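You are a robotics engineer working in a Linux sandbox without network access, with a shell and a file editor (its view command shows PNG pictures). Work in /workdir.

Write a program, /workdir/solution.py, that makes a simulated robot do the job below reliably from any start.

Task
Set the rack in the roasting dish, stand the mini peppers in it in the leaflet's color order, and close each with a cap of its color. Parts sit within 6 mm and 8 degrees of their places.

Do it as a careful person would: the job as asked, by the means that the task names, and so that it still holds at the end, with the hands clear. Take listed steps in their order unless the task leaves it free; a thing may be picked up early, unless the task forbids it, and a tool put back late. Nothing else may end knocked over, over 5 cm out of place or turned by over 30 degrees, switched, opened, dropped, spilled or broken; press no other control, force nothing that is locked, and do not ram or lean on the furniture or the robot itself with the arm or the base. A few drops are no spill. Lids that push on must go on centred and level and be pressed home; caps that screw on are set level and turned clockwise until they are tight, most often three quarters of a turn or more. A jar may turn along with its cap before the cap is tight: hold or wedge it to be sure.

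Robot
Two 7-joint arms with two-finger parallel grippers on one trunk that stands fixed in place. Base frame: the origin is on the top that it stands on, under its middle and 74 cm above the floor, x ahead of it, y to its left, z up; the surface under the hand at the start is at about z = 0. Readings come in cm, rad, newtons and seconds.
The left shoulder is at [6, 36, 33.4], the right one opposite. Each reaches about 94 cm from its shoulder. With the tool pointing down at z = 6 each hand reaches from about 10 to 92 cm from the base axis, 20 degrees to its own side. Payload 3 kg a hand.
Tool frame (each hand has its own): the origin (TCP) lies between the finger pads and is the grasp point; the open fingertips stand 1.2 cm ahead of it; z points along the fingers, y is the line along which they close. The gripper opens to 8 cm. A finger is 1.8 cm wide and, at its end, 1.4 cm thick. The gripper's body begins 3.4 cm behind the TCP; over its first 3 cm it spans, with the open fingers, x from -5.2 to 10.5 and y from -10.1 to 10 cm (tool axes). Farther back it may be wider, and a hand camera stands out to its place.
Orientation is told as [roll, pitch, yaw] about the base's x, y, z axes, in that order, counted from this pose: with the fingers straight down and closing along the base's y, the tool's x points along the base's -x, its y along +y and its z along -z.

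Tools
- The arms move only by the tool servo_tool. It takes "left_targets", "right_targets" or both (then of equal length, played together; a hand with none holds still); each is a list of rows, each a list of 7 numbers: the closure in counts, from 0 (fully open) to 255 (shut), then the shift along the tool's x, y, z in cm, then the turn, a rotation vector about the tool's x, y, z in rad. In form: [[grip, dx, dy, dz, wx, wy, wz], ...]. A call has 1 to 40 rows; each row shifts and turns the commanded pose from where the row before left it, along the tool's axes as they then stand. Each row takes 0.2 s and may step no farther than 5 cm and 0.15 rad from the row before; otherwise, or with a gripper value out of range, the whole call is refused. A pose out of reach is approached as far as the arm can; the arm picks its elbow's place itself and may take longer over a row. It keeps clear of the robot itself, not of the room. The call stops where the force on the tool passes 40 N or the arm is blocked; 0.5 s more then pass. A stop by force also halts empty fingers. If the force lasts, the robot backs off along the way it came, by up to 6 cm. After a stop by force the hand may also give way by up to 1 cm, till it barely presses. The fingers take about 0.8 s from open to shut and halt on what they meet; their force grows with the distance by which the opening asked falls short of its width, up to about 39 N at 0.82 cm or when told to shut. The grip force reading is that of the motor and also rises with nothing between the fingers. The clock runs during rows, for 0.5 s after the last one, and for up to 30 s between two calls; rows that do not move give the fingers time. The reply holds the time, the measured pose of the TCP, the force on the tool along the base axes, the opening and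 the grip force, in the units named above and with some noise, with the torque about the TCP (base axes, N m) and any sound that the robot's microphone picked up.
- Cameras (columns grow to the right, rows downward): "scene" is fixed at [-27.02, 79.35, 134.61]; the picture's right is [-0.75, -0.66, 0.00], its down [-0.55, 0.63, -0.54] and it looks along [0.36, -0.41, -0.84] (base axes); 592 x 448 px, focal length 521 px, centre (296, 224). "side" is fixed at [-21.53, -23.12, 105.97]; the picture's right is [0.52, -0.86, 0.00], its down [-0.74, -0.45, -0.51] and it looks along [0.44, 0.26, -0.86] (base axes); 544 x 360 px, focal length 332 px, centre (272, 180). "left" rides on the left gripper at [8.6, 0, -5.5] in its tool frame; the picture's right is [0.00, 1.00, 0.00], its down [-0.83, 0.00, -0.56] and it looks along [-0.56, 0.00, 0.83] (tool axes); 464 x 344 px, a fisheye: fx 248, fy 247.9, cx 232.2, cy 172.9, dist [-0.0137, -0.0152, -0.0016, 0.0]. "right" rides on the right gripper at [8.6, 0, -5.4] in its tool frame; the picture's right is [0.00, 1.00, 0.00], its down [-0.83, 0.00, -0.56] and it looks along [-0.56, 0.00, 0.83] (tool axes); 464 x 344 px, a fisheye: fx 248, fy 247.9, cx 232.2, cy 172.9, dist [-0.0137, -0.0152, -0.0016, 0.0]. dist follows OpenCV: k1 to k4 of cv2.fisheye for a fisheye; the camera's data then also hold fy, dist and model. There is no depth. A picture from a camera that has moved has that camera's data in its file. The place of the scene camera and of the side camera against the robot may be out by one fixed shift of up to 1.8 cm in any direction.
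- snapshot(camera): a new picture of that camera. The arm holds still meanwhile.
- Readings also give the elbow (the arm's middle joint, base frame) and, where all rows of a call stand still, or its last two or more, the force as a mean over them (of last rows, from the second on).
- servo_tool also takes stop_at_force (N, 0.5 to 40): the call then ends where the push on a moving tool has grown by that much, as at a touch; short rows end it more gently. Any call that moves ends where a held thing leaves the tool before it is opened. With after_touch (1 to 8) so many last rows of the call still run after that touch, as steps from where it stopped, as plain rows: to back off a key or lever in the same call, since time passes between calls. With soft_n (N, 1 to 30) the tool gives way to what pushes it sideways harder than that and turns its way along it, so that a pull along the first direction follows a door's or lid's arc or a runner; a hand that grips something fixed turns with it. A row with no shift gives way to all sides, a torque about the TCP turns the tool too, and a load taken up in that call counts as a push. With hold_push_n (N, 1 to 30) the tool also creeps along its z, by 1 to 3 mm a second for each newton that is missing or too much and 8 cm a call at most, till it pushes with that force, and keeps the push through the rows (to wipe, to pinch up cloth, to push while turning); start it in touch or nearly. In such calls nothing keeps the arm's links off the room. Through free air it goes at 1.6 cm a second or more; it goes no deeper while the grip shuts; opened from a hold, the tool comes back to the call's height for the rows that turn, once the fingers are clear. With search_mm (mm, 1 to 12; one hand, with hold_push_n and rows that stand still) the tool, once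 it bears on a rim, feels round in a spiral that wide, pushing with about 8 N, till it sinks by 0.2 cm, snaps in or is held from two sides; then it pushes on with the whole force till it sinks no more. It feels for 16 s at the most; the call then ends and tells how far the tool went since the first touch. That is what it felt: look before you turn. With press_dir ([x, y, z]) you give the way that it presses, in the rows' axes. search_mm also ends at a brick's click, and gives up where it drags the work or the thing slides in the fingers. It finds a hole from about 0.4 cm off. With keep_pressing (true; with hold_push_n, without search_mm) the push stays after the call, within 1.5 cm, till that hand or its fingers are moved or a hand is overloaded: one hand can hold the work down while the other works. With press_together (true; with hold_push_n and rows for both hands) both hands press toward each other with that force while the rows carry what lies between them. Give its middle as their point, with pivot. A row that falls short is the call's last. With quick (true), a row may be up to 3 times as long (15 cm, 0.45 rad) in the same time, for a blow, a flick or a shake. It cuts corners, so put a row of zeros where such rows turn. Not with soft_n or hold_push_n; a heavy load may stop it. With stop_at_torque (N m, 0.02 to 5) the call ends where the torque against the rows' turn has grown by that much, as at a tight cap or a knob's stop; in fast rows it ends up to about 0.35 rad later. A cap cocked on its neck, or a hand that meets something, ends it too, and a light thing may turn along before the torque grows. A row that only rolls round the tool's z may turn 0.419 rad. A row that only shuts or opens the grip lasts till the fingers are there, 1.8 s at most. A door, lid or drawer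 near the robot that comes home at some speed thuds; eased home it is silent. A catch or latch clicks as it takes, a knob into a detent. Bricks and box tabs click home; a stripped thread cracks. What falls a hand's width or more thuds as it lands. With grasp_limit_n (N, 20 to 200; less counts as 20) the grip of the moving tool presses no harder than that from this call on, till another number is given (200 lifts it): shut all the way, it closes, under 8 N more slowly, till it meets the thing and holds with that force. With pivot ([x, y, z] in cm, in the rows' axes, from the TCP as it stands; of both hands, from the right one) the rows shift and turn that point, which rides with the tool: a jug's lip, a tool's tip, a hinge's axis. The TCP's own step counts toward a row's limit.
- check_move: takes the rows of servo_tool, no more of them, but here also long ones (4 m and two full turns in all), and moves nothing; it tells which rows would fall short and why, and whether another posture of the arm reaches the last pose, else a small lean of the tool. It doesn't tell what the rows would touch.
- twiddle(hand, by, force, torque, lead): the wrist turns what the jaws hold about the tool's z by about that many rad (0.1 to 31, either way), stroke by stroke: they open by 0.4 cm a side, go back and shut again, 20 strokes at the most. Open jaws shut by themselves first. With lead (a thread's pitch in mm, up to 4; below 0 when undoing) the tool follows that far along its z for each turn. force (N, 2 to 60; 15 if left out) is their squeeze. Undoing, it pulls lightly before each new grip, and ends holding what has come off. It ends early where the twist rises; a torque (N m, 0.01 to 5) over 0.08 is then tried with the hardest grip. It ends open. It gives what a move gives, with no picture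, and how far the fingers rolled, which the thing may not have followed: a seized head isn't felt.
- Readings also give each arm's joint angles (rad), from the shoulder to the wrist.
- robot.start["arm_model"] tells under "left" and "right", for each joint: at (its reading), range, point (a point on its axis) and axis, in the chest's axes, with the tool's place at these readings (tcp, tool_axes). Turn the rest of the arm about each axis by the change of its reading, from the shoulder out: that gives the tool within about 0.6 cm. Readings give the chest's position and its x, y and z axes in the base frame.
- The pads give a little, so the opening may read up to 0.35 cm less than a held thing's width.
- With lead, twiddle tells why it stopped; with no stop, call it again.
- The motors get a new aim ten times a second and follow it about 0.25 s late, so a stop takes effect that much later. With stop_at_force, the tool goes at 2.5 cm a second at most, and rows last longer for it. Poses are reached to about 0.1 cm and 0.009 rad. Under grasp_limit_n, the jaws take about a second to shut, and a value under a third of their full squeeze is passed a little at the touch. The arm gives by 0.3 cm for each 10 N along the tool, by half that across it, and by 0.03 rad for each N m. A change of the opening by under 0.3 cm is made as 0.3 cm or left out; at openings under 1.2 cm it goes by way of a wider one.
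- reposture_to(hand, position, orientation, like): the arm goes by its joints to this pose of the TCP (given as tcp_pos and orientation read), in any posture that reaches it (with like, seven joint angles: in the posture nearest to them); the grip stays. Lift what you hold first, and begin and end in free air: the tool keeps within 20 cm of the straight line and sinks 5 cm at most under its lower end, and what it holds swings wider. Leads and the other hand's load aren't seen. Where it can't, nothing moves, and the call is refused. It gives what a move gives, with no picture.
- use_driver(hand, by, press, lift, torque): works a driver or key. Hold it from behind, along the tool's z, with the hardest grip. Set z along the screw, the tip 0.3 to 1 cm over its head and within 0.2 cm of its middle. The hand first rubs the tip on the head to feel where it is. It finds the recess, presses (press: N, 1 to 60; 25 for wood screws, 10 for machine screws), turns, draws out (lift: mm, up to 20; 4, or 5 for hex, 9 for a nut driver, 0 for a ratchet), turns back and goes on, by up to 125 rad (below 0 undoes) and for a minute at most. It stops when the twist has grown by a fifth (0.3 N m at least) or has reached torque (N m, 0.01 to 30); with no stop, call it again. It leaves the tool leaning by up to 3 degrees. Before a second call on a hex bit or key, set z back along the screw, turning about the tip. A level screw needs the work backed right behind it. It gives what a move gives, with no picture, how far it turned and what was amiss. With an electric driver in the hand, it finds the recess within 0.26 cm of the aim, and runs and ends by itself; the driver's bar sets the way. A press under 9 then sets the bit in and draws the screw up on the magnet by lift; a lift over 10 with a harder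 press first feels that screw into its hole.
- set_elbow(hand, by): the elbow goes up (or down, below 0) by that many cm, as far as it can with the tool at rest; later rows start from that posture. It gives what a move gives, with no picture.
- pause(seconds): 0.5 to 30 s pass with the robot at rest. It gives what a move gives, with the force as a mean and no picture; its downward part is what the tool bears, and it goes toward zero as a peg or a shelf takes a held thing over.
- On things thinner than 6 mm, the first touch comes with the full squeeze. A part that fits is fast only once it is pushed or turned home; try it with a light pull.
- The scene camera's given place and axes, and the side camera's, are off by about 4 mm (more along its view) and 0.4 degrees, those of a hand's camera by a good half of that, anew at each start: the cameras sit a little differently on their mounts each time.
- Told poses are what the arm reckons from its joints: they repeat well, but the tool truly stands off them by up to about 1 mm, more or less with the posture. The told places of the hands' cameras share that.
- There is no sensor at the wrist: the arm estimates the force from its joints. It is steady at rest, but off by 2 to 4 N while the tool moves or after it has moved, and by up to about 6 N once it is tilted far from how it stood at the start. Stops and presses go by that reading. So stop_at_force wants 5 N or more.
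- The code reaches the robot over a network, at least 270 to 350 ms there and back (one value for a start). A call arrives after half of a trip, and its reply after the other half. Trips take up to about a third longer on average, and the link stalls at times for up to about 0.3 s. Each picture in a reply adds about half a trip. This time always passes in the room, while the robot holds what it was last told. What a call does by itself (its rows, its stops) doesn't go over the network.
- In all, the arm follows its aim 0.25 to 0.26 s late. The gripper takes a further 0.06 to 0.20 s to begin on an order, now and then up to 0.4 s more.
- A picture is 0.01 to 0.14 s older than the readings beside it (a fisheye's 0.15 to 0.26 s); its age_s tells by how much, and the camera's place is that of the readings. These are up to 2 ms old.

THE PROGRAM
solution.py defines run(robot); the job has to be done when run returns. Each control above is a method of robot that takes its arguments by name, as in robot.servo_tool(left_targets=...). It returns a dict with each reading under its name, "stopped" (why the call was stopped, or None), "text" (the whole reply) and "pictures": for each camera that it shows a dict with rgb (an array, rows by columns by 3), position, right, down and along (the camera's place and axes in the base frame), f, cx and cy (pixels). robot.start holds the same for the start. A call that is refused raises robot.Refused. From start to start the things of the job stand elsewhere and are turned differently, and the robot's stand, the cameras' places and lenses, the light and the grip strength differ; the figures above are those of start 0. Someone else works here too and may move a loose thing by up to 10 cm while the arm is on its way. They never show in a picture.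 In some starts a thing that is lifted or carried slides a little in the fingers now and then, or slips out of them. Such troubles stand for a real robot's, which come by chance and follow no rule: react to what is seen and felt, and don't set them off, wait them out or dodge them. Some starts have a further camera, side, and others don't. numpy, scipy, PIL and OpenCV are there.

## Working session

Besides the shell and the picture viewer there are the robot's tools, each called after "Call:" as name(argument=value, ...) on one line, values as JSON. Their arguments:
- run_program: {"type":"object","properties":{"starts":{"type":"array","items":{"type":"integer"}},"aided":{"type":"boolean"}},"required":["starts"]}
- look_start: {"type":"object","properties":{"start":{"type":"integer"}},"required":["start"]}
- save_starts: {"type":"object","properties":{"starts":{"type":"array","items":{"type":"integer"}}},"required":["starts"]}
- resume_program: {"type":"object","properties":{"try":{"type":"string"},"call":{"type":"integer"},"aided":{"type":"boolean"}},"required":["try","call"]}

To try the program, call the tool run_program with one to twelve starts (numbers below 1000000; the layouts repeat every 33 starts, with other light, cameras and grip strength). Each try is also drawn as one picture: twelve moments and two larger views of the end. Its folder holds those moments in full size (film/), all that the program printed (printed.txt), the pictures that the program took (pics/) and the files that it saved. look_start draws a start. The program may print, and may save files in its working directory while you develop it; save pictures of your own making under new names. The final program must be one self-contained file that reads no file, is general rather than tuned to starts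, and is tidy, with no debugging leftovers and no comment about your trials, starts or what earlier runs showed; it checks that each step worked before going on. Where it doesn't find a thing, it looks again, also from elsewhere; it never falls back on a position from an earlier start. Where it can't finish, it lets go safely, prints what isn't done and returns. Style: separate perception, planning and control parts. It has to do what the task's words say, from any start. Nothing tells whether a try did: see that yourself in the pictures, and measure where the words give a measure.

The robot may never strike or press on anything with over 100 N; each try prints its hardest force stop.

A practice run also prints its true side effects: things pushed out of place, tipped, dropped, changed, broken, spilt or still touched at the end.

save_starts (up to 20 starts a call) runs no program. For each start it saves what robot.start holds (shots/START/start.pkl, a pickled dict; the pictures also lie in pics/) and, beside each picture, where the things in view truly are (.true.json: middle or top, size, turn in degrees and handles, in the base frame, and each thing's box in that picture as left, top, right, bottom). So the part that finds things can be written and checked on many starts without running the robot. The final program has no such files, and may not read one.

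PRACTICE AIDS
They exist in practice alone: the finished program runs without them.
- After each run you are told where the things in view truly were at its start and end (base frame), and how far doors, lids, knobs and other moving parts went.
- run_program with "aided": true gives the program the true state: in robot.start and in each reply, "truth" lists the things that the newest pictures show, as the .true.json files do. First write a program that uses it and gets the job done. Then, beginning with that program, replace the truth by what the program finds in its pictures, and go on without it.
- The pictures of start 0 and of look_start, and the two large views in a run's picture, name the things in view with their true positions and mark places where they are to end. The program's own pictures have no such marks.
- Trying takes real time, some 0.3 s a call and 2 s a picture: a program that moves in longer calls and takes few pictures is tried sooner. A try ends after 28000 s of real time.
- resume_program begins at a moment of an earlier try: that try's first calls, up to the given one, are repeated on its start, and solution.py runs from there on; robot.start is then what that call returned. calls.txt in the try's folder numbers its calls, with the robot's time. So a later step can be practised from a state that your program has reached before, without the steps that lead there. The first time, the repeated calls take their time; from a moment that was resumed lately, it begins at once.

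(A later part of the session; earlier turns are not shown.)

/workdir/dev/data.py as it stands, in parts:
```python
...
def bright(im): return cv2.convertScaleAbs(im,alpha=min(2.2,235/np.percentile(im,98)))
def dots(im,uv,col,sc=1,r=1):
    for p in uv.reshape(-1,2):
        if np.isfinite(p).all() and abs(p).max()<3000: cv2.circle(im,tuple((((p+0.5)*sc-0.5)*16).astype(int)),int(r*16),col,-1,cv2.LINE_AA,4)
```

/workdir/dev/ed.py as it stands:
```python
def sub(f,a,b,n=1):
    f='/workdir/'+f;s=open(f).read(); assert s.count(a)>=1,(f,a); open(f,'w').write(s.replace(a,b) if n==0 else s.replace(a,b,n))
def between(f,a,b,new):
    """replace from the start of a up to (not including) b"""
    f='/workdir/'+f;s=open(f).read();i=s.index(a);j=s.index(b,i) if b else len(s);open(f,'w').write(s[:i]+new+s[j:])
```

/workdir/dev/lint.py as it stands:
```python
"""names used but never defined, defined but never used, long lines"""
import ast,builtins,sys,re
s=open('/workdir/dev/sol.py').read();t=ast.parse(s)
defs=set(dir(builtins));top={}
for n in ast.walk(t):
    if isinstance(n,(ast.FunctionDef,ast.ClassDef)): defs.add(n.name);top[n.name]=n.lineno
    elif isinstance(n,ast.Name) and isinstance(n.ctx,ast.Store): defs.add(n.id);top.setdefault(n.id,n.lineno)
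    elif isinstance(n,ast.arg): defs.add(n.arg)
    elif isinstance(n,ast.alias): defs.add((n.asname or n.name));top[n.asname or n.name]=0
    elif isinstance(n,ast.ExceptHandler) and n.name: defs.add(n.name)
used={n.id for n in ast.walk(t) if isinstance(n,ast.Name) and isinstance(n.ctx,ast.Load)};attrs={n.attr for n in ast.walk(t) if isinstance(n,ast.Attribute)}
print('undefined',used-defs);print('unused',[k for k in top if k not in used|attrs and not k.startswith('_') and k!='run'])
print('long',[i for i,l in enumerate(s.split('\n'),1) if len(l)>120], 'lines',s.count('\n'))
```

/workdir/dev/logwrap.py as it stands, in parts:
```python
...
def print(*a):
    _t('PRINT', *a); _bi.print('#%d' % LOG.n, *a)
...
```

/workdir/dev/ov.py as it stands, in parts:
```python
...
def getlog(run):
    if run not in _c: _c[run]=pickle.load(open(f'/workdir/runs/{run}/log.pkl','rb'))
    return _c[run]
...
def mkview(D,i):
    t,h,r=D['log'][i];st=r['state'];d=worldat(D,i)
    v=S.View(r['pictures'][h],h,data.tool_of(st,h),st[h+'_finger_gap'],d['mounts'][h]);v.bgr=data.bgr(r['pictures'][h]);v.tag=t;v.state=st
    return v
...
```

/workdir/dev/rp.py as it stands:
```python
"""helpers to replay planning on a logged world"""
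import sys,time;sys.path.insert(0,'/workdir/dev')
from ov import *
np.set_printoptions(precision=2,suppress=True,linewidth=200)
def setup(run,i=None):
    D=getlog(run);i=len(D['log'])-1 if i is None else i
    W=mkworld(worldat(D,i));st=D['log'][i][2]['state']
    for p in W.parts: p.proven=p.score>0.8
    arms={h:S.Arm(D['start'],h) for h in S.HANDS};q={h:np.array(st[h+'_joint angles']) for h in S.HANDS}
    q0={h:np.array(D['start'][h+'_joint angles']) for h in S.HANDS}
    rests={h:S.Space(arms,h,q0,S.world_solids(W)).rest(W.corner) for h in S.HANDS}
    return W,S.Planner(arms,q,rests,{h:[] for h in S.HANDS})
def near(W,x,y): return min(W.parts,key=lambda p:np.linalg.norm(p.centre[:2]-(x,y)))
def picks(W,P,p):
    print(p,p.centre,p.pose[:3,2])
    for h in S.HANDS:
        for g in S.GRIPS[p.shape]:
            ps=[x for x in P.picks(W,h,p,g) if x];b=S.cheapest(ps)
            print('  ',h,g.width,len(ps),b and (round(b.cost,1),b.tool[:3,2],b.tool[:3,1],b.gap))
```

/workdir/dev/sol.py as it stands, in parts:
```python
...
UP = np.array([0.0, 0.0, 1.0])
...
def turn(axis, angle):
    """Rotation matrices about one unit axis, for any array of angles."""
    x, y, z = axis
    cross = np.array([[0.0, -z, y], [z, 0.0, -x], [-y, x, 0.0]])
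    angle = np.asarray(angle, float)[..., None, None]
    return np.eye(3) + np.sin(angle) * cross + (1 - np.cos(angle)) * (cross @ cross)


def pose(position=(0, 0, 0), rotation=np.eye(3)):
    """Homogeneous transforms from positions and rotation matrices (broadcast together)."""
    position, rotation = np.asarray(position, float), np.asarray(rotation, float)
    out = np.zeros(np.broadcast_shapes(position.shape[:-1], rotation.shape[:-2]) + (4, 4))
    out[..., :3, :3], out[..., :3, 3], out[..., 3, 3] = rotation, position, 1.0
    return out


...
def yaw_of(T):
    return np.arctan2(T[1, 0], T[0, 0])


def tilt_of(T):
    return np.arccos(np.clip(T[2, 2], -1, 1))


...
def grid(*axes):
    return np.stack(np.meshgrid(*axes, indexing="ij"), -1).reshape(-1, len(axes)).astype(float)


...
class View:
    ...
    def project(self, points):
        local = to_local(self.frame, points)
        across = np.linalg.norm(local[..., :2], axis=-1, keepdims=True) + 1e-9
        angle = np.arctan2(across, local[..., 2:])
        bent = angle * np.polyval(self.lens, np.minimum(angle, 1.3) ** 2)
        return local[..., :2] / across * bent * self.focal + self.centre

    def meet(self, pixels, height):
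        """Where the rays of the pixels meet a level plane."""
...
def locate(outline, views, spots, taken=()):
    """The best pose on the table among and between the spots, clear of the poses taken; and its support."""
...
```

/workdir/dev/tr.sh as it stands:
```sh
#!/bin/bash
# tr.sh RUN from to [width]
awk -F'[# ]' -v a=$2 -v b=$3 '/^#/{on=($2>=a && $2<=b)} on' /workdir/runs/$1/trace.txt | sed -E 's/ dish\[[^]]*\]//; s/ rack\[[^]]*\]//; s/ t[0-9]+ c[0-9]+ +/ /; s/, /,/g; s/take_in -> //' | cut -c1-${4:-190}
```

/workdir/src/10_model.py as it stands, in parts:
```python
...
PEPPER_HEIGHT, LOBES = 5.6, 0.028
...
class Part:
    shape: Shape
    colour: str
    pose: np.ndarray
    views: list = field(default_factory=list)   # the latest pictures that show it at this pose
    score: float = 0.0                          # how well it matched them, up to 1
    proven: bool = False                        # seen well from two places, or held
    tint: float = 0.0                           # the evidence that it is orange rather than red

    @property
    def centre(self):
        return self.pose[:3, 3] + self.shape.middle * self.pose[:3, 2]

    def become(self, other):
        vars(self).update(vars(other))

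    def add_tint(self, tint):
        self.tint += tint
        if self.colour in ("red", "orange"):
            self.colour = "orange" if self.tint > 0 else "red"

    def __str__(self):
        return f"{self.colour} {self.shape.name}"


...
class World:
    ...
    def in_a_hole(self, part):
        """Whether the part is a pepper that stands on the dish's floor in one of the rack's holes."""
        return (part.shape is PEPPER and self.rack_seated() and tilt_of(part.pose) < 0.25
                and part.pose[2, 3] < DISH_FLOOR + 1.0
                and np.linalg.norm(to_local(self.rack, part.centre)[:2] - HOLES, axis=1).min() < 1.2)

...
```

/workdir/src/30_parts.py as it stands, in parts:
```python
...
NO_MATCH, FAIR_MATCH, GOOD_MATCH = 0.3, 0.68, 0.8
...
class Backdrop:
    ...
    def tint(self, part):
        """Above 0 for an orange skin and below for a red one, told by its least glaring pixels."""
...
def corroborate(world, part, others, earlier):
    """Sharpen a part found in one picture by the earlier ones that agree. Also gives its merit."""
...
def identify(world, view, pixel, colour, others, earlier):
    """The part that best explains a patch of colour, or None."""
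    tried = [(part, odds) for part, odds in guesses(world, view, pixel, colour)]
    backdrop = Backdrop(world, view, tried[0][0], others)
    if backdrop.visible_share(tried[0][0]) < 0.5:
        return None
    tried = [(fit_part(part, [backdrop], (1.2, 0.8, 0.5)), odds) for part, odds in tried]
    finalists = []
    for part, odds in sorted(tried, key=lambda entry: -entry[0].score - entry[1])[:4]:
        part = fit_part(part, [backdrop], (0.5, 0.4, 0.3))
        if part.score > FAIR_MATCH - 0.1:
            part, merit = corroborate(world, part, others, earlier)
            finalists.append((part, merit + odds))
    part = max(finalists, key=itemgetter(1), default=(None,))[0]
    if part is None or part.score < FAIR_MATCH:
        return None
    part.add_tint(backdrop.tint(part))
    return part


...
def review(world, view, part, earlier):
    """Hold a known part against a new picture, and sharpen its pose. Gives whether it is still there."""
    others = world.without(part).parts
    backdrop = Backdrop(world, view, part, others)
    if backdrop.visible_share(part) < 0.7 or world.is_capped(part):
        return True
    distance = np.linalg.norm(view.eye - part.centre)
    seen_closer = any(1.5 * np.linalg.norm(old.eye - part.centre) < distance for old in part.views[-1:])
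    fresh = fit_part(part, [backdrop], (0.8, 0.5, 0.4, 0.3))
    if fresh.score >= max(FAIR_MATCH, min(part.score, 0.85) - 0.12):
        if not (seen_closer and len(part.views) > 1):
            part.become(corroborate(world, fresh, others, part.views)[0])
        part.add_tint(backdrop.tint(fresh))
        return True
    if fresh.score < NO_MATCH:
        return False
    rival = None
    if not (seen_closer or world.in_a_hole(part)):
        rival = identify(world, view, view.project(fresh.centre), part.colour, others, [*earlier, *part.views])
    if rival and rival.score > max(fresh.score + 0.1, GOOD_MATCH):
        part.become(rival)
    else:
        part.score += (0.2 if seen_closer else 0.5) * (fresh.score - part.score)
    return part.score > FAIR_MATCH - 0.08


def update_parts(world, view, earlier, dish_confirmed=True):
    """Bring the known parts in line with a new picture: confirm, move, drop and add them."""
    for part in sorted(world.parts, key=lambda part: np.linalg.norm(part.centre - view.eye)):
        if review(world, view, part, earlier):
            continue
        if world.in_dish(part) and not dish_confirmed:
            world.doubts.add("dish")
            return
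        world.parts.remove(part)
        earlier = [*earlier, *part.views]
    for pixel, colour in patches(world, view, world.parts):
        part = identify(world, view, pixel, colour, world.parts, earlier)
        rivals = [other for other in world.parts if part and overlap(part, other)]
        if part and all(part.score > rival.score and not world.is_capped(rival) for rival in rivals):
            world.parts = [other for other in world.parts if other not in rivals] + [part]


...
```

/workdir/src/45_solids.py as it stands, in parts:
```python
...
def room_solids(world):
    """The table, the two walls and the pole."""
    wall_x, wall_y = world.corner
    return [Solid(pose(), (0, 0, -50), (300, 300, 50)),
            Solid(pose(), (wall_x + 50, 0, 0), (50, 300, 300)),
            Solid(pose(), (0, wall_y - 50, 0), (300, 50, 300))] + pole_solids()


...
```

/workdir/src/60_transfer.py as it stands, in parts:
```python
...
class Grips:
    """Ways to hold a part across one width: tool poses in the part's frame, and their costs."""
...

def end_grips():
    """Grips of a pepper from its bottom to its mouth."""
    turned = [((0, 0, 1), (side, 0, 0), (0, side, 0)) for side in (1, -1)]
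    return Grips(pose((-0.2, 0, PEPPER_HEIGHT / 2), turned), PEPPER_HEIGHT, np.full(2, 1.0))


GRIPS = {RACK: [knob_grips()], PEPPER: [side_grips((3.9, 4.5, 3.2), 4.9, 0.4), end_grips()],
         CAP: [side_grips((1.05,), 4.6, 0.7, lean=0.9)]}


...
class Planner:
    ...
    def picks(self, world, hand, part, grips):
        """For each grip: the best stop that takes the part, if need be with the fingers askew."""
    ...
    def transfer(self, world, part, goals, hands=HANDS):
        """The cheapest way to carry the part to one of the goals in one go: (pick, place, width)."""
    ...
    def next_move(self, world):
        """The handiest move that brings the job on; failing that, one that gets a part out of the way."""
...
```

Call:
run_program(starts=[4,17,28,19], aided=true)

```text
start 4: the program ran to its end; ended at 857 s after 409 calls; force stops 0; side effects: none; picture: runs/015_start4/film.png
truly, at the start (base frame, cm): cream roasting dish middle [32.9, 24.8, 1.7], turned -88.0 degrees; steel pepper rack middle [28.0, 65.3, 2.5], turned -90.0 degrees; red mini pepper middle [21.1, -4.4, 3.8], turned -24.0 degrees; red pepper cap middle [53.7, 60.2, 2.9], turned 129.0 degrees; yellow mini pepper middle [32.7, 1.6, 3.1], turned 157.0 degrees; yellow pepper cap middle [44.0, 51.9, 2.9], turned -50.0 degrees; green mini pepper middle [29.1, -41.2, 2.3], turned 15.0 degrees; green pepper cap middle [43.1, 75.1, 2.9], turned -153.0 degrees; orange mini pepper middle [22.3, -22.6, 3.8], turned -177.0 degrees; orange pepper cap middle [52.9, 69.1, 2.9], turned 154.0 degrees; orange mini pepper middle [33.3, -13.5, 3.8], turned 10.0 degrees; orange pepper cap middle [53.4, 49.6, 2.9], turned -85.0 degrees; green mini pepper middle [14.9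, -16.3, 2.8], turned -166.0 degrees; green pepper cap middle [44.0, 59.6, 2.9], turned 110.0 degrees; yellow mini pepper middle [20.0, -40.3, 2.3], turned 179.0 degrees; yellow pepper cap middle [57.6, 79.4, 2.3], turned -166.0 degrees
truly, at the end (base frame, cm): cream roasting dish middle [32.9, 24.8, 1.7], turned -88.0 degrees; steel pepper rack middle [32.9, 24.8, 2.9], turned -88.0 degrees; red mini pepper middle [36.6, 36.9, 3.2], turned -6.0 degrees; red pepper cap middle [36.7, 36.8, 7.3], turned 113.0 degrees; yellow mini pepper middle [29.0, 20.9, 3.2], turned 163.0 degrees; yellow pepper cap middle [28.9, 20.7, 7.3], turned -107.0 degrees; green mini pepper middle [37.4, 21.0, 3.2], turned -13.0 degrees; green pepper cap middle [37.5, 21.1, 7.3], turned 85.0 degrees; orange mini pepper middle [28.1, 36.7, 3.2], turned 138.0 degrees; orange pepper cap middle [28.2, 36.7, 7.3], turned -146.0 degrees; orange mini pepper middle [37.7, 12.8, 3.2], turned -18.0 degrees; orange pepper cap middle [37.7, 12.8, 7.3], turned -112.0 degrees; green mini pepper middle [28.5, 28.5, 3.2], turned 169.0 degrees; green pepper cap middle [28.4, 28.7, 7.3], turned 122.0 degrees; yellow mini pepper middle [37.2, 28.9, 3.2], turned 57.0 degrees; yellow pepper cap middle [37.2, 28.8, 7.3], turned 48.0 degrees
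#140 Trying again: the fingers closed to 0.1 cm on the orange pepper.
#163 Trying again: the green pepper can't be taken as it lies.
#193 Trying again: the green pepper could not be set down there.
#242 Trying again: the yellow pepper can't be taken as it lies.
#409 The job is done.
cpu 106 pics 101 t 857.2

start 17: the program ran to its end; ended at 633 s after 315 calls; force stops 0; side effects: none; picture: runs/015_start17/film.png
truly, at the start (base frame, cm): cream roasting dish middle [26.3, 19.6, 1.7], turned -94.0 degrees; steel pepper rack middle [23.0, 60.3, 2.5], turned -93.0 degrees; red mini pepper middle [66.6, -25.8, 2.3], turned 155.0 degrees; red pepper cap middle [46.9, 54.6, 2.9], turned -90.0 degrees; yellow mini pepper middle [32.4, -12.6, 3.8], turned -84.0 degrees; yellow pepper cap middle [39.0, 46.9, 2.9], turned -50.0 degrees; green mini pepper middle [31.4, -39.4, 3.8], turned 56.0 degrees; green pepper cap middle [38.5, 76.4, 2.1], turned -148.0 degrees; orange mini pepper middle [29.2, -16.6, 3.3], turned -102.0 degrees; orange pepper cap middle [46.9, 62.4, 2.9], turned 30.0 degrees; orange mini pepper middle [33.2, -21.1, 3.8], turned -44.0 degrees; orange pepper cap middle [52.8, 46.8, 2.1], turned 109.0 degrees; green mini pepper middle [18.8, -10.1, 3.8], turned 49.0 degrees; green pepper cap middle [39.0, 54.6, 2.9], turned 110.0 degrees; yellow mini pepper middle [19.6, -36.1, 3.8], turned 52.0 degrees; yellow pepper cap middle [48.3, 76.0, 2.4], turned -131.0 degrees
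truly, at the end (base frame, cm): cream roasting dish middle [26.3, 19.6, 1.7], turned -94.0 degrees; steel pepper rack middle [26.2, 19.6, 2.9], turned -94.0 degrees; red mini pepper middle [66.6, -25.8, 2.3], turned 155.0 degrees; red pepper cap middle [46.9, 54.6, 2.9], turned -90.0 degrees; yellow mini pepper middle [21.6, 15.9, 3.2], turned -64.0 degrees; yellow pepper cap middle [39.0, 46.9, 2.9], turned -50.0 degrees; green mini pepper middle [22.1, 24.0, 3.2], turned 25.0 degrees; green pepper cap middle [38.5, 76.4, 2.1], turned -148.0 degrees; orange mini pepper middle [29.7, 7.2, 3.2], turned -102.0 degrees; orange pepper cap middle [46.9, 62.4, 2.9], turned 30.0 degrees; orange mini pepper middle [22.8, 31.8, 3.2], turned -66.0 degrees; orange pepper cap middle [52.8, 46.8, 2.1], turned 109.0 degrees; green mini pepper middle [30.0, 15.4, 3.2], turned 25.0 degrees; green pepper cap middle [39.0, 54.6, 2.9], turned 110.0 degrees; yellow mini pepper middle [30.6, 23.4, 3.2], turned -8.0 degrees; yellow pepper cap middle [48.3, 76.0, 2.4], turned -131.0 degrees
#127 Trying again: the right arm found no free way.
#132 Trying again: the yellow pepper can't be taken as it lies.
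#160 Trying again: the red pepper could not be set down there.
#180 Trying again: the red pepper slipped out of the fingers.
#196 Trying again: the red pepper could not be set down there.
#281 Trying again: the orange pepper could not be set down there.
#314 Trying again: no pepper can be brought to its place.
#315 Not in place: red pepper 5, orange cap 1, green cap 2, yellow cap 3, red cap 4, red cap 5, yellow cap 6, green cap 7, orange cap 8.
cpu 70 pics 84 t 632.6

start 28: the program ran to its end; ended at 795 s after 391 calls; force stops 0; side effects: none; picture: runs/015_start28/film.png
truly, at the start (base frame, cm): cream roasting dish middle [25.5, 23.0, 1.7], turned -90.0 degrees; steel pepper rack middle [22.4, 64.0, 2.5], turned -95.0 degrees; red mini pepper middle [19.7, -13.5, 3.8], turned -90.0 degrees; red pepper cap middle [47.7, 58.5, 2.9], turned -175.0 degrees; yellow mini pepper middle [38.8, -3.2, 2.3], turned -102.0 degrees; yellow pepper cap middle [41.0, 50.8, 2.9], turned 162.0 degrees; green mini pepper middle [30.4, -31.7, 3.8], turned 37.0 degrees; green pepper cap middle [38.2, 81.1, 2.3], turned 64.0 degrees; orange mini pepper middle [11.0, -10.1, 2.8], turned 98.0 degrees; orange pepper cap middle [47.0, 67.4, 2.9], turned 30.0 degrees; orange mini pepper middle [28.3, -13.5, 3.8], turned 10.0 degrees; orange pepper cap middle [52.6, 50.6, 2.3], turned 97.0 degrees; green mini pepper middle [19.7, -5.5, 3.8], turned 35.0 degrees; green pepper cap middle [39.0, 59.6, 2.9], turned 110.0 degrees; yellow mini pepper middle [19.3, -26.2, 3.8], turned 146.0 degrees; yellow pepper cap middle [48.0, 77.6, 2.9], turned -8.0 degrees
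truly, at the end (base frame, cm): cream roasting dish middle [25.5, 23.0, 1.7], turned -90.0 degrees; steel pepper rack middle [25.4, 23.0, 2.9], turned -90.0 degrees; red mini pepper middle [29.9, 35.1, 3.2], turned -4.0 degrees; red pepper cap middle [21.2, 11.2, 7.3], turned 85.0 degrees; yellow mini pepper middle [29.5, 27.3, 3.2], turned 69.0 degrees; yellow pepper cap middle [21.2, 19.1, 7.3], turned 64.0 degrees; green mini pepper middle [21.0, 27.0, 3.2], turned 12.0 degrees; green pepper cap middle [21.2, 27.1, 7.3], turned 127.0 degrees; orange mini pepper middle [21.3, 35.1, 3.2], turned 164.0 degrees; orange pepper cap middle [21.2, 34.9, 7.3], turned -81.0 degrees; orange mini pepper middle [30.0, 11.1, 3.2], turned 10.0 degrees; orange pepper cap middle [30.0, 11.2, 7.3], turned 60.0 degrees; green mini pepper middle [29.7, 19.2, 3.2], turned 29.0 degrees; green pepper cap middle [29.8, 19.3, 7.3], turned -15.0 degrees; yellow mini pepper middle [21.2, 19.1, 3.2], turned 35.0 degrees; yellow pepper cap middle [29.7, 27.1, 7.3], turned -112.0 degrees
#157 Trying again: the yellow pepper can't be taken as it lies.
#351 Trying again: the orange cap could not be set down there.
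#391 The job is done.
cpu 88 pics 90 t 795.1

start 19: the program ran to its end; ended at 773 s after 390 calls; force stops 0; side effects: none; picture: runs/015_start19/film.png
truly, at the start (base frame, cm): cream roasting dish middle [30.6, 7.1, 1.7], turned -95.0 degrees; steel pepper rack middle [28.0, 50.4, 2.5], turned -91.0 degrees; red mini pepper middle [17.7, -42.5, 2.8], turned -170.0 degrees; red pepper cap middle [51.6, 46.0, 2.9], turned -91.0 degrees; yellow mini pepper middle [36.9, -19.4, 3.8], turned -35.0 degrees; yellow pepper cap middle [43.6, 38.3, 2.9], turned -51.0 degrees; green mini pepper middle [25.5, -39.0, 3.8], turned -5.0 degrees; green pepper cap middle [43.4, 67.6, 2.3], turned 80.0 degrees; orange mini pepper middle [14.9, -24.2, 2.8], turned 75.0 degrees; orange pepper cap middle [57.5, 54.7, 2.3], turned 170.0 degrees; orange mini pepper middle [30.8, -51.5, 2.8], turned 139.0 degrees; orange pepper cap middle [54.8, 36.9, 2.9], turned 47.0 degrees; green mini pepper middle [24.2, -26.3, 3.8], turned -13.0 degrees; green pepper cap middle [43.7, 46.1, 2.9], turned 109.0 degrees; yellow mini pepper middle [13.8, -52.4, 2.3], turned 113.0 degrees; yellow pepper cap middle [57.9, 64.2, 2.1], turned 66.0 degrees
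truly, at the end (base frame, cm): cream roasting dish middle [30.6, 7.1, 1.7], turned -95.0 degrees; steel pepper rack middle [30.6, 7.2, 2.9], turned -94.0 degrees; red mini pepper middle [25.3, -4.3, 3.2], turned 162.0 degrees; red pepper cap middle [25.3, -4.4, 7.3], turned 85.0 degrees; yellow mini pepper middle [26.0, 3.6, 3.2], turned 15.0 degrees; yellow pepper cap middle [26.0, 3.5, 7.3], turned -79.0 degrees; green mini pepper middle [34.6, 2.8, 3.2], turned 88.0 degrees; green pepper cap middle [34.6, 2.8, 7.3], turned -74.0 degrees; orange mini pepper middle [34.0, -5.3, 3.2], turned 151.0 degrees; orange pepper cap middle [34.0, -5.2, 7.3], turned 101.0 degrees; orange mini pepper middle [27.3, 19.6, 3.2], turned -175.0 degrees; orange pepper cap middle [27.3, 19.6, 7.3], turned 44.0 degrees; green mini pepper middle [26.5, 11.7, 3.2], turned -47.0 degrees; green pepper cap middle [26.5, 11.7, 7.3], turned -13.0 degrees; yellow mini pepper middle [35.2, 10.9, 3.2], turned 117.0 degrees; yellow pepper cap middle [35.2, 10.8, 7.3], turned 12.0 degrees
#40 Trying again: the steel rack slipped out of the fingers.
#219 Trying again: the yellow pepper slipped out of the fingers.
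#231 Trying again: the yellow pepper could not be set down there.
#390 The job is done.
cpu 83 pics 95 t 773.0
```

```bash
cd /workdir && export OMP_NUM_THREADS=1 && python3 dev/judge.py runs/015_start4 runs/015_start28 runs/015_start19; dev/tr.sh 015_start17 305 315 150 | uniq | tail -32 | head -18; python3 dev/ov.py 015_start17 2 1.2 82 83
```

```text
015_start4 rack [0. 0.] 0.2 | n 7 7 pepper/rack 0.17/0.36 /dish 0.19/0.36 | cap/pepper 0.14/0.22 /rack 0.18/0.25 /dish 0.19/0.27 z [3.2, 7.3] tilt 0 dish err [0.1  0.15]
015_start28 rack [-0.  -0.1] 0.3 | n 7 7 pepper/rack 0.23/0.32 /dish 0.19/0.41 | cap/pepper 0.18/0.28 /rack 0.19/0.28 /dish 0.13/0.29 z [3.2, 7.3] tilt 0 dish err [-0.11 -0.01]
015_start19 rack [-0.1  -0.01] 0.1 | n 7 7 pepper/rack 0.11/0.22 /dish 0.16/0.30 | cap/pepper 0.10/0.10 /rack 0.08/0.22 /dish 0.08/0.30 z [3.2, 7.3] tilt 0 dish err [-0.14 -0.02]
#306 servo left [29.72,7.47,11.87] gap 4.83 F [-0.1,-0.9,0.9]   
#307 servo left [29.78,7.42,4.86] gap 4.83 F [-1.2,-2.5,3.2] {'stop_at_force': 8.0}  STOP stopped in row 18 (left hand): the force on the tool changed
#307 release orange pepper c[29.63,7.25,3.29] tilt0 s0.98 v1
#308 servo left [29.78,7.42,4.86] gap 6.03 F [-1.4,-1.6,3.4]   
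#309 servo left [29.81,7.43,13.83] gap 6.03 F [-1.4,-1.2,-0.1]   
#310 pic82 10P 8C
#311 repos left [43.39,17.25,25.8] gap 6.03 F [0.3,-0.8,0.9]   
#312 repos left [41.84,61.11,43.42] gap 6.03 F [-0.9,-1.2,0.0]   
#313 repos right [60.0,-25.56,17.0] gap 8.0 F [-1.0,-0.6,1.1]   
#314 pic83 10P 8C
#314 PRINT Trying again: no pepper can be brought to its place.
#314 stand_back 
   yellow cap c[38.93,46.86,2.24] tilt9 s0.93 v3
   green cap c[38.91,54.67,2.17] tilt1 s0.97 v3
   orange cap c[52.65,46.91,1.32] tilt4 s0.99 v3
   red cap c[46.85,54.7,2.16] tilt3 s0.99 v3
   red cap c[38.16,64.66,2.21] tilt3 s0.99 v3
   orange cap c[46.86,62.46,2.2] tilt4 s0.99 v3
```

View /workdir/view/a.png

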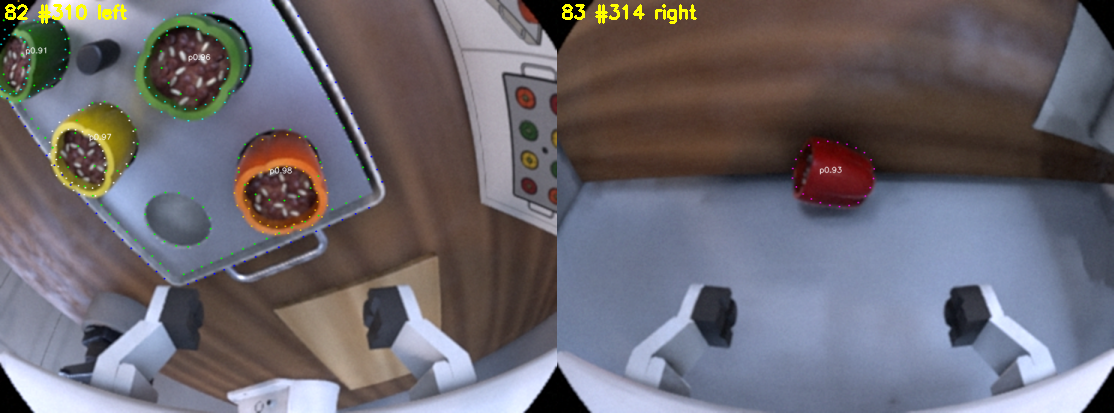

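```bash
cd /workdir/dev && export OMP_NUM_THREADS=1 && cat > e6.py <<'E'
from rp import *
D=getlog('015_start17');v=mkview(D,83);W,P=setup('015_start17')
print(W.corner);p=near(W,66,-25);print(p.centre,p.pose[:3,2])
for u in (30,80,130,180,290,340,400):
    col=v.maps['pale'][130:175,u];r=130+np.argmax(np.diff(col))+0.5
    print(u,r,v.meet((u,r),0))
for run in ['015_start17','015_start4','015_start28','015_start19','014_start6','013_start0','013_start1']:
    D=getlog(run);W,P=setup(run);vs=[mkview(D,i) for i in range(3)]
    T,s=S.locate(S.WALL_EDGES,vs,S.grid(np.arange(56, 100, 2), np.arange(-90, -40, 2), [0]))
    print(run,W.corner,T[:2,3],np.degrees(S.yaw_of(T)).round(2),round(s,2), np.degrees(S.yaw_of(W.leaflet)).round(1),W.leaflet[:2,3])
E
python3 e6.py
```

```text
[ 67.82 -57.84]
[ 65.39 -26.09   3.37] [ 0.64  0.45 -0.63]
30 150.5 [ 68.16 -55.     0.  ]
80 147.5 [ 68.27 -44.82   0.  ]
130 146.5 [ 68.48 -37.54   0.  ]
180 146.5 [ 68.68 -31.49   0.  ]
290 150.5 [ 69.3  -19.13   0.  ]
340 151.5 [ 69.3  -12.84   0.  ]
400 147.5 [68.19 -3.87  0.  ]
015_start17 [ 67.82 -57.84] [ 68.09 -57.78] 0.11 0.82 -4.9 [44.29 14.71]
015_start4 [ 72.92 -53.55] [ 72.96 -53.13] -0.13 0.82 1.6 [45.65 15.5 ]
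015_start28 [ 67.91 -52.98] [ 68.14 -53.05] -0.25 0.85 -0.5 [40.3 21.9]
015_start19 [ 73.19 -68.19] [ 73.07 -67.93] -0.09 0.66 -9.8 [46.97  2.07]
014_start6 [ 72.58 -58.36] [ 72.81 -58.47] -0.97 0.85 -0.2 [46.33 15.21]
013_start0 [ 73.16 -58.81] [ 73.06 -58.39] -0.44 0.75 -3.7 [44.22  7.86]
013_start1 [ 73.52 -58.6 ] [ 72.95 -58.2 ] -0.22 0.73 -9.8 [49.2  13.64]
```

```bash
cd /workdir/dev && export OMP_NUM_THREADS=1 && cat > e6.py <<'E'
from rp import *
D=getlog('015_start17');ims=[]
for i in (83,0):
    v=mkview(D,i);im=cv2.resize(bright(v.bgr),None,fx=3,fy=3,interpolation=cv2.INTER_CUBIC)
    for x,c in ((68,(0,255,0)),(69,(0,255,255))):
        dots(im,v.project(S.grid([x],np.arange(-58,0,2),[0])),c,3,1.0)
    print(v.eye)
    ims.append(im[300:620] if i==83 else im[:330])
cv2.imwrite('../view/a.png',np.vstack(ims))
E
python3 e6.py
```

```text
[ 50.51 -25.63  20.26]
[ 27.76 -28.    40.99]
```

View /workdir/view/a.png

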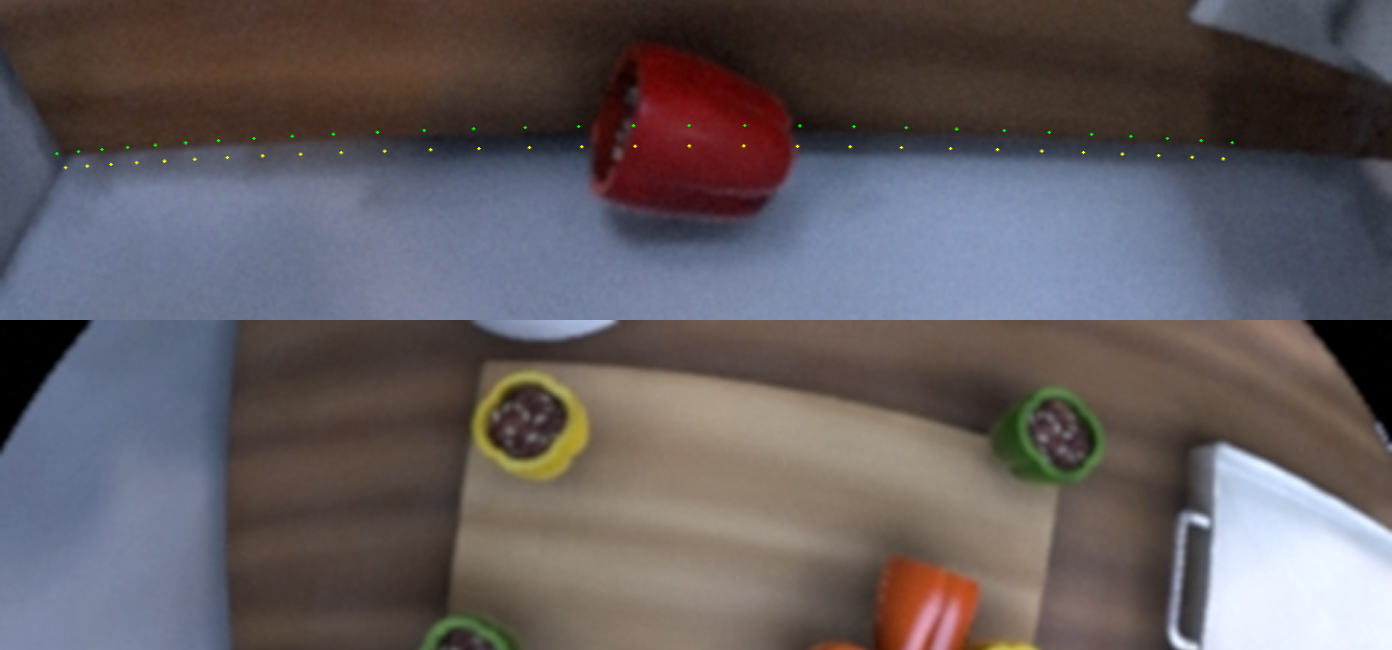

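```bash
cd /workdir && cat > /tmp/p3.py <<'E'
import sys;sys.path.insert(0,'/workdir/dev')
from ed import *
sub('src/10_model.py','''    def become(self, other):''','''    @property
    def oddness(self):
        """From 0 at a tilt at which the part lies still to 1 at one at which it needs a prop."""
        return np.clip(np.abs(np.array(self.shape.rests) - tilt_of(self.pose)).min() / 0.3 - 0.5, 0, 1)

    @property
    def credit(self):
        return self.score - 0.15 * self.oddness

    def become(self, other):''')
sub('src/30_parts.py','key=lambda entry: -entry[0].score - entry[1])[:4]','key=lambda entry: -entry[0].credit - entry[1])[:4]')
sub('src/30_parts.py','finalists.append((part, merit + odds))','finalists.append((part, merit + odds + part.credit - part.score))')
between('src/30_parts.py','    if fresh.score >= max(FAIR','def update_parts','''    if fresh.score < NO_MATCH:
        return False
    matches = fresh.score >= max(FAIR_MATCH, min(part.score, 0.85) - 0.12)
    rival = None
    if (not matches or fresh.oddness > 0.5) and not (seen_closer or world.in_a_hole(part)):
        rival = identify(world, view, view.project(fresh.centre), part.colour, others, [*earlier, *part.views])
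    if rival and rival.credit > fresh.credit + 0.1 and rival.score > GOOD_MATCH:
        part.become(rival)
    elif matches:
        if not (seen_closer and len(part.views) > 1):
            part.become(corroborate(world, fresh, others, part.views)[0])
        part.add_tint(backdrop.tint(fresh))
    else:
        part.score += (0.2 if seen_closer else 0.5) * (fresh.score - part.score)
    return part.score > FAIR_MATCH - 0.08


''')
between('src/60_transfer.py','def end_grips','GRIPS = {','''def end_grips():
    """Grips of a pepper from its bottom to its mouth, deep and shallow, at twice as many spins."""
    turned = [((0, 0, 1), (side, 0, 0), (0, side, 0)) for side in (1, -1)]
    tools = [pose(rotation=turn(UP, spin)) @ pose((-short, 0, PEPPER_HEIGHT / 2), turned)
             for short, spin in grid((0.2, 0.8), np.radians((0, 7.5)))]
    return Grips(np.concatenate(tools), PEPPER_HEIGHT, np.repeat((1.0, 2.0), 4))


''')
sub('src/45_solids.py','''    """The table, the two walls and the pole."""
    wall_x, wall_y = world.corner
''','''    """The table, the two walls and the pole. The wall ahead stands a little behind the table's edge."""
    wall_x, wall_y = world.corner + (0.7, 0.0)
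''')
E
python3 /tmp/p3.py && python3 dev/build.py logwrap && python3 dev/lint.py; export OMP_NUM_THREADS=1; cat > dev/e6.py <<'E'
from rp import *
D=getlog('015_start17');W,P=setup('015_start17',82);p=near(W,66,-25);print(p.centre,p.pose[:3,2],p.score)
v=mkview(D,83);S.update_parts(W,v,[]);p=near(W,66,-25);print(p.centre,p.pose[:3,2],p.score)
picks(W,P,p)
t=time.time();m=P.next_move(W);print(m and (m.hole,m.transfer.cost,m.transfer.pick.hand,m.transfer.place.part_pose[:3,3]),time.time()-t)
E
cd dev; python3 e6.py; head -c 1500 evalone.py
```

```text
undefined set()
unused []
long [] lines 2337
[ 64.49 -25.54   3.48] [ 0.81  0.15 -0.57] 0.9123484015954103
[ 66.27 -25.71   2.55] [-0.41 -0.91  0.11] 0.977187851401416
red pepper [ 66.27 -25.71   2.55] [-0.41 -0.91  0.11]
   left 4.9 0 None
   left 5.6 1 (np.float64(13.1), array([ 0.52, -0.33, -0.79]), array([ 0.21,  0.94, -0.25]), 7.5)
   right 4.9 0 None
   right 5.6 2 (np.float64(10.3), array([ 0.52, -0.33, -0.79]), array([ 0.21,  0.94, -0.25]), 7.5)
(None, np.float64(14.41430822756827), 'right', array([ 45.11, -20.  ,   2.25])) 3.656273603439331
"""single-picture evaluation: score and fit from truth, identification from scratch"""
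import sys,time;sys.path.insert(0,'/workdir/dev')
from labels import *
from multiprocessing import Pool
np.set_printoptions(precision=2,suppress=True,linewidth=200)
def job(k):
    n,W,v=SETS[k];out=[];rng=np.random.default_rng(k);true=list(W.parts)
    for p in true:
        d=np.linalg.norm(p.centre-v.eye)
        if d>42 or d<14 or S.unit(p.centre-v.eye)[2]>-0.6: continue
        oth=[q for q in true if q is not p];B=S.Backdrop(W,v,p,oth)
        if B.visible_share(p)<0.85: continue
        q=S.replace(p,pose=S.nudged(p.pose,np.r_[rng.normal(0,0.25,2),0,0,0,0]))
        f=S.fit_part(q,[B],(0.8,0.5,0.4,0.3));res='-'
        if rng.random()<0.45:
            W2=S.replace(W,parts=oth);res='miss'
            for px,col in S.patches(W2,v,oth):
                if np.linalg.norm(px-v.project(p.centre))<3.5*248/d:
                    g=S.identify(W2,v,px,col,oth,[])
                    if g: res='ok' if (g.shape is p.shape and g.colour==p.colour and np.linalg.norm(g.centre-p.centre)<1.5 and abs(S.tilt_of(g.pose)-S.tilt_of(p.pose))<0.4) else 'as %s t%.0f e%.1f s%.2f'%(g,np.degrees(S.tilt_of(g.pose)),np.linalg.norm(g.centre-p.centre),g.score)
                    if res=='ok': break
        indish=bool(S.within(W.dish,S.DISH_HALF,p.centre))
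        out.append((k,n,str(p),indish,d,f.score,np.linalg.norm(f.centre-p.centre),np.degrees(np.arccos(min(1,f.pose[:3,2]@p.pose[:3,2]))),res,S.tilt_of(p.pose))
```

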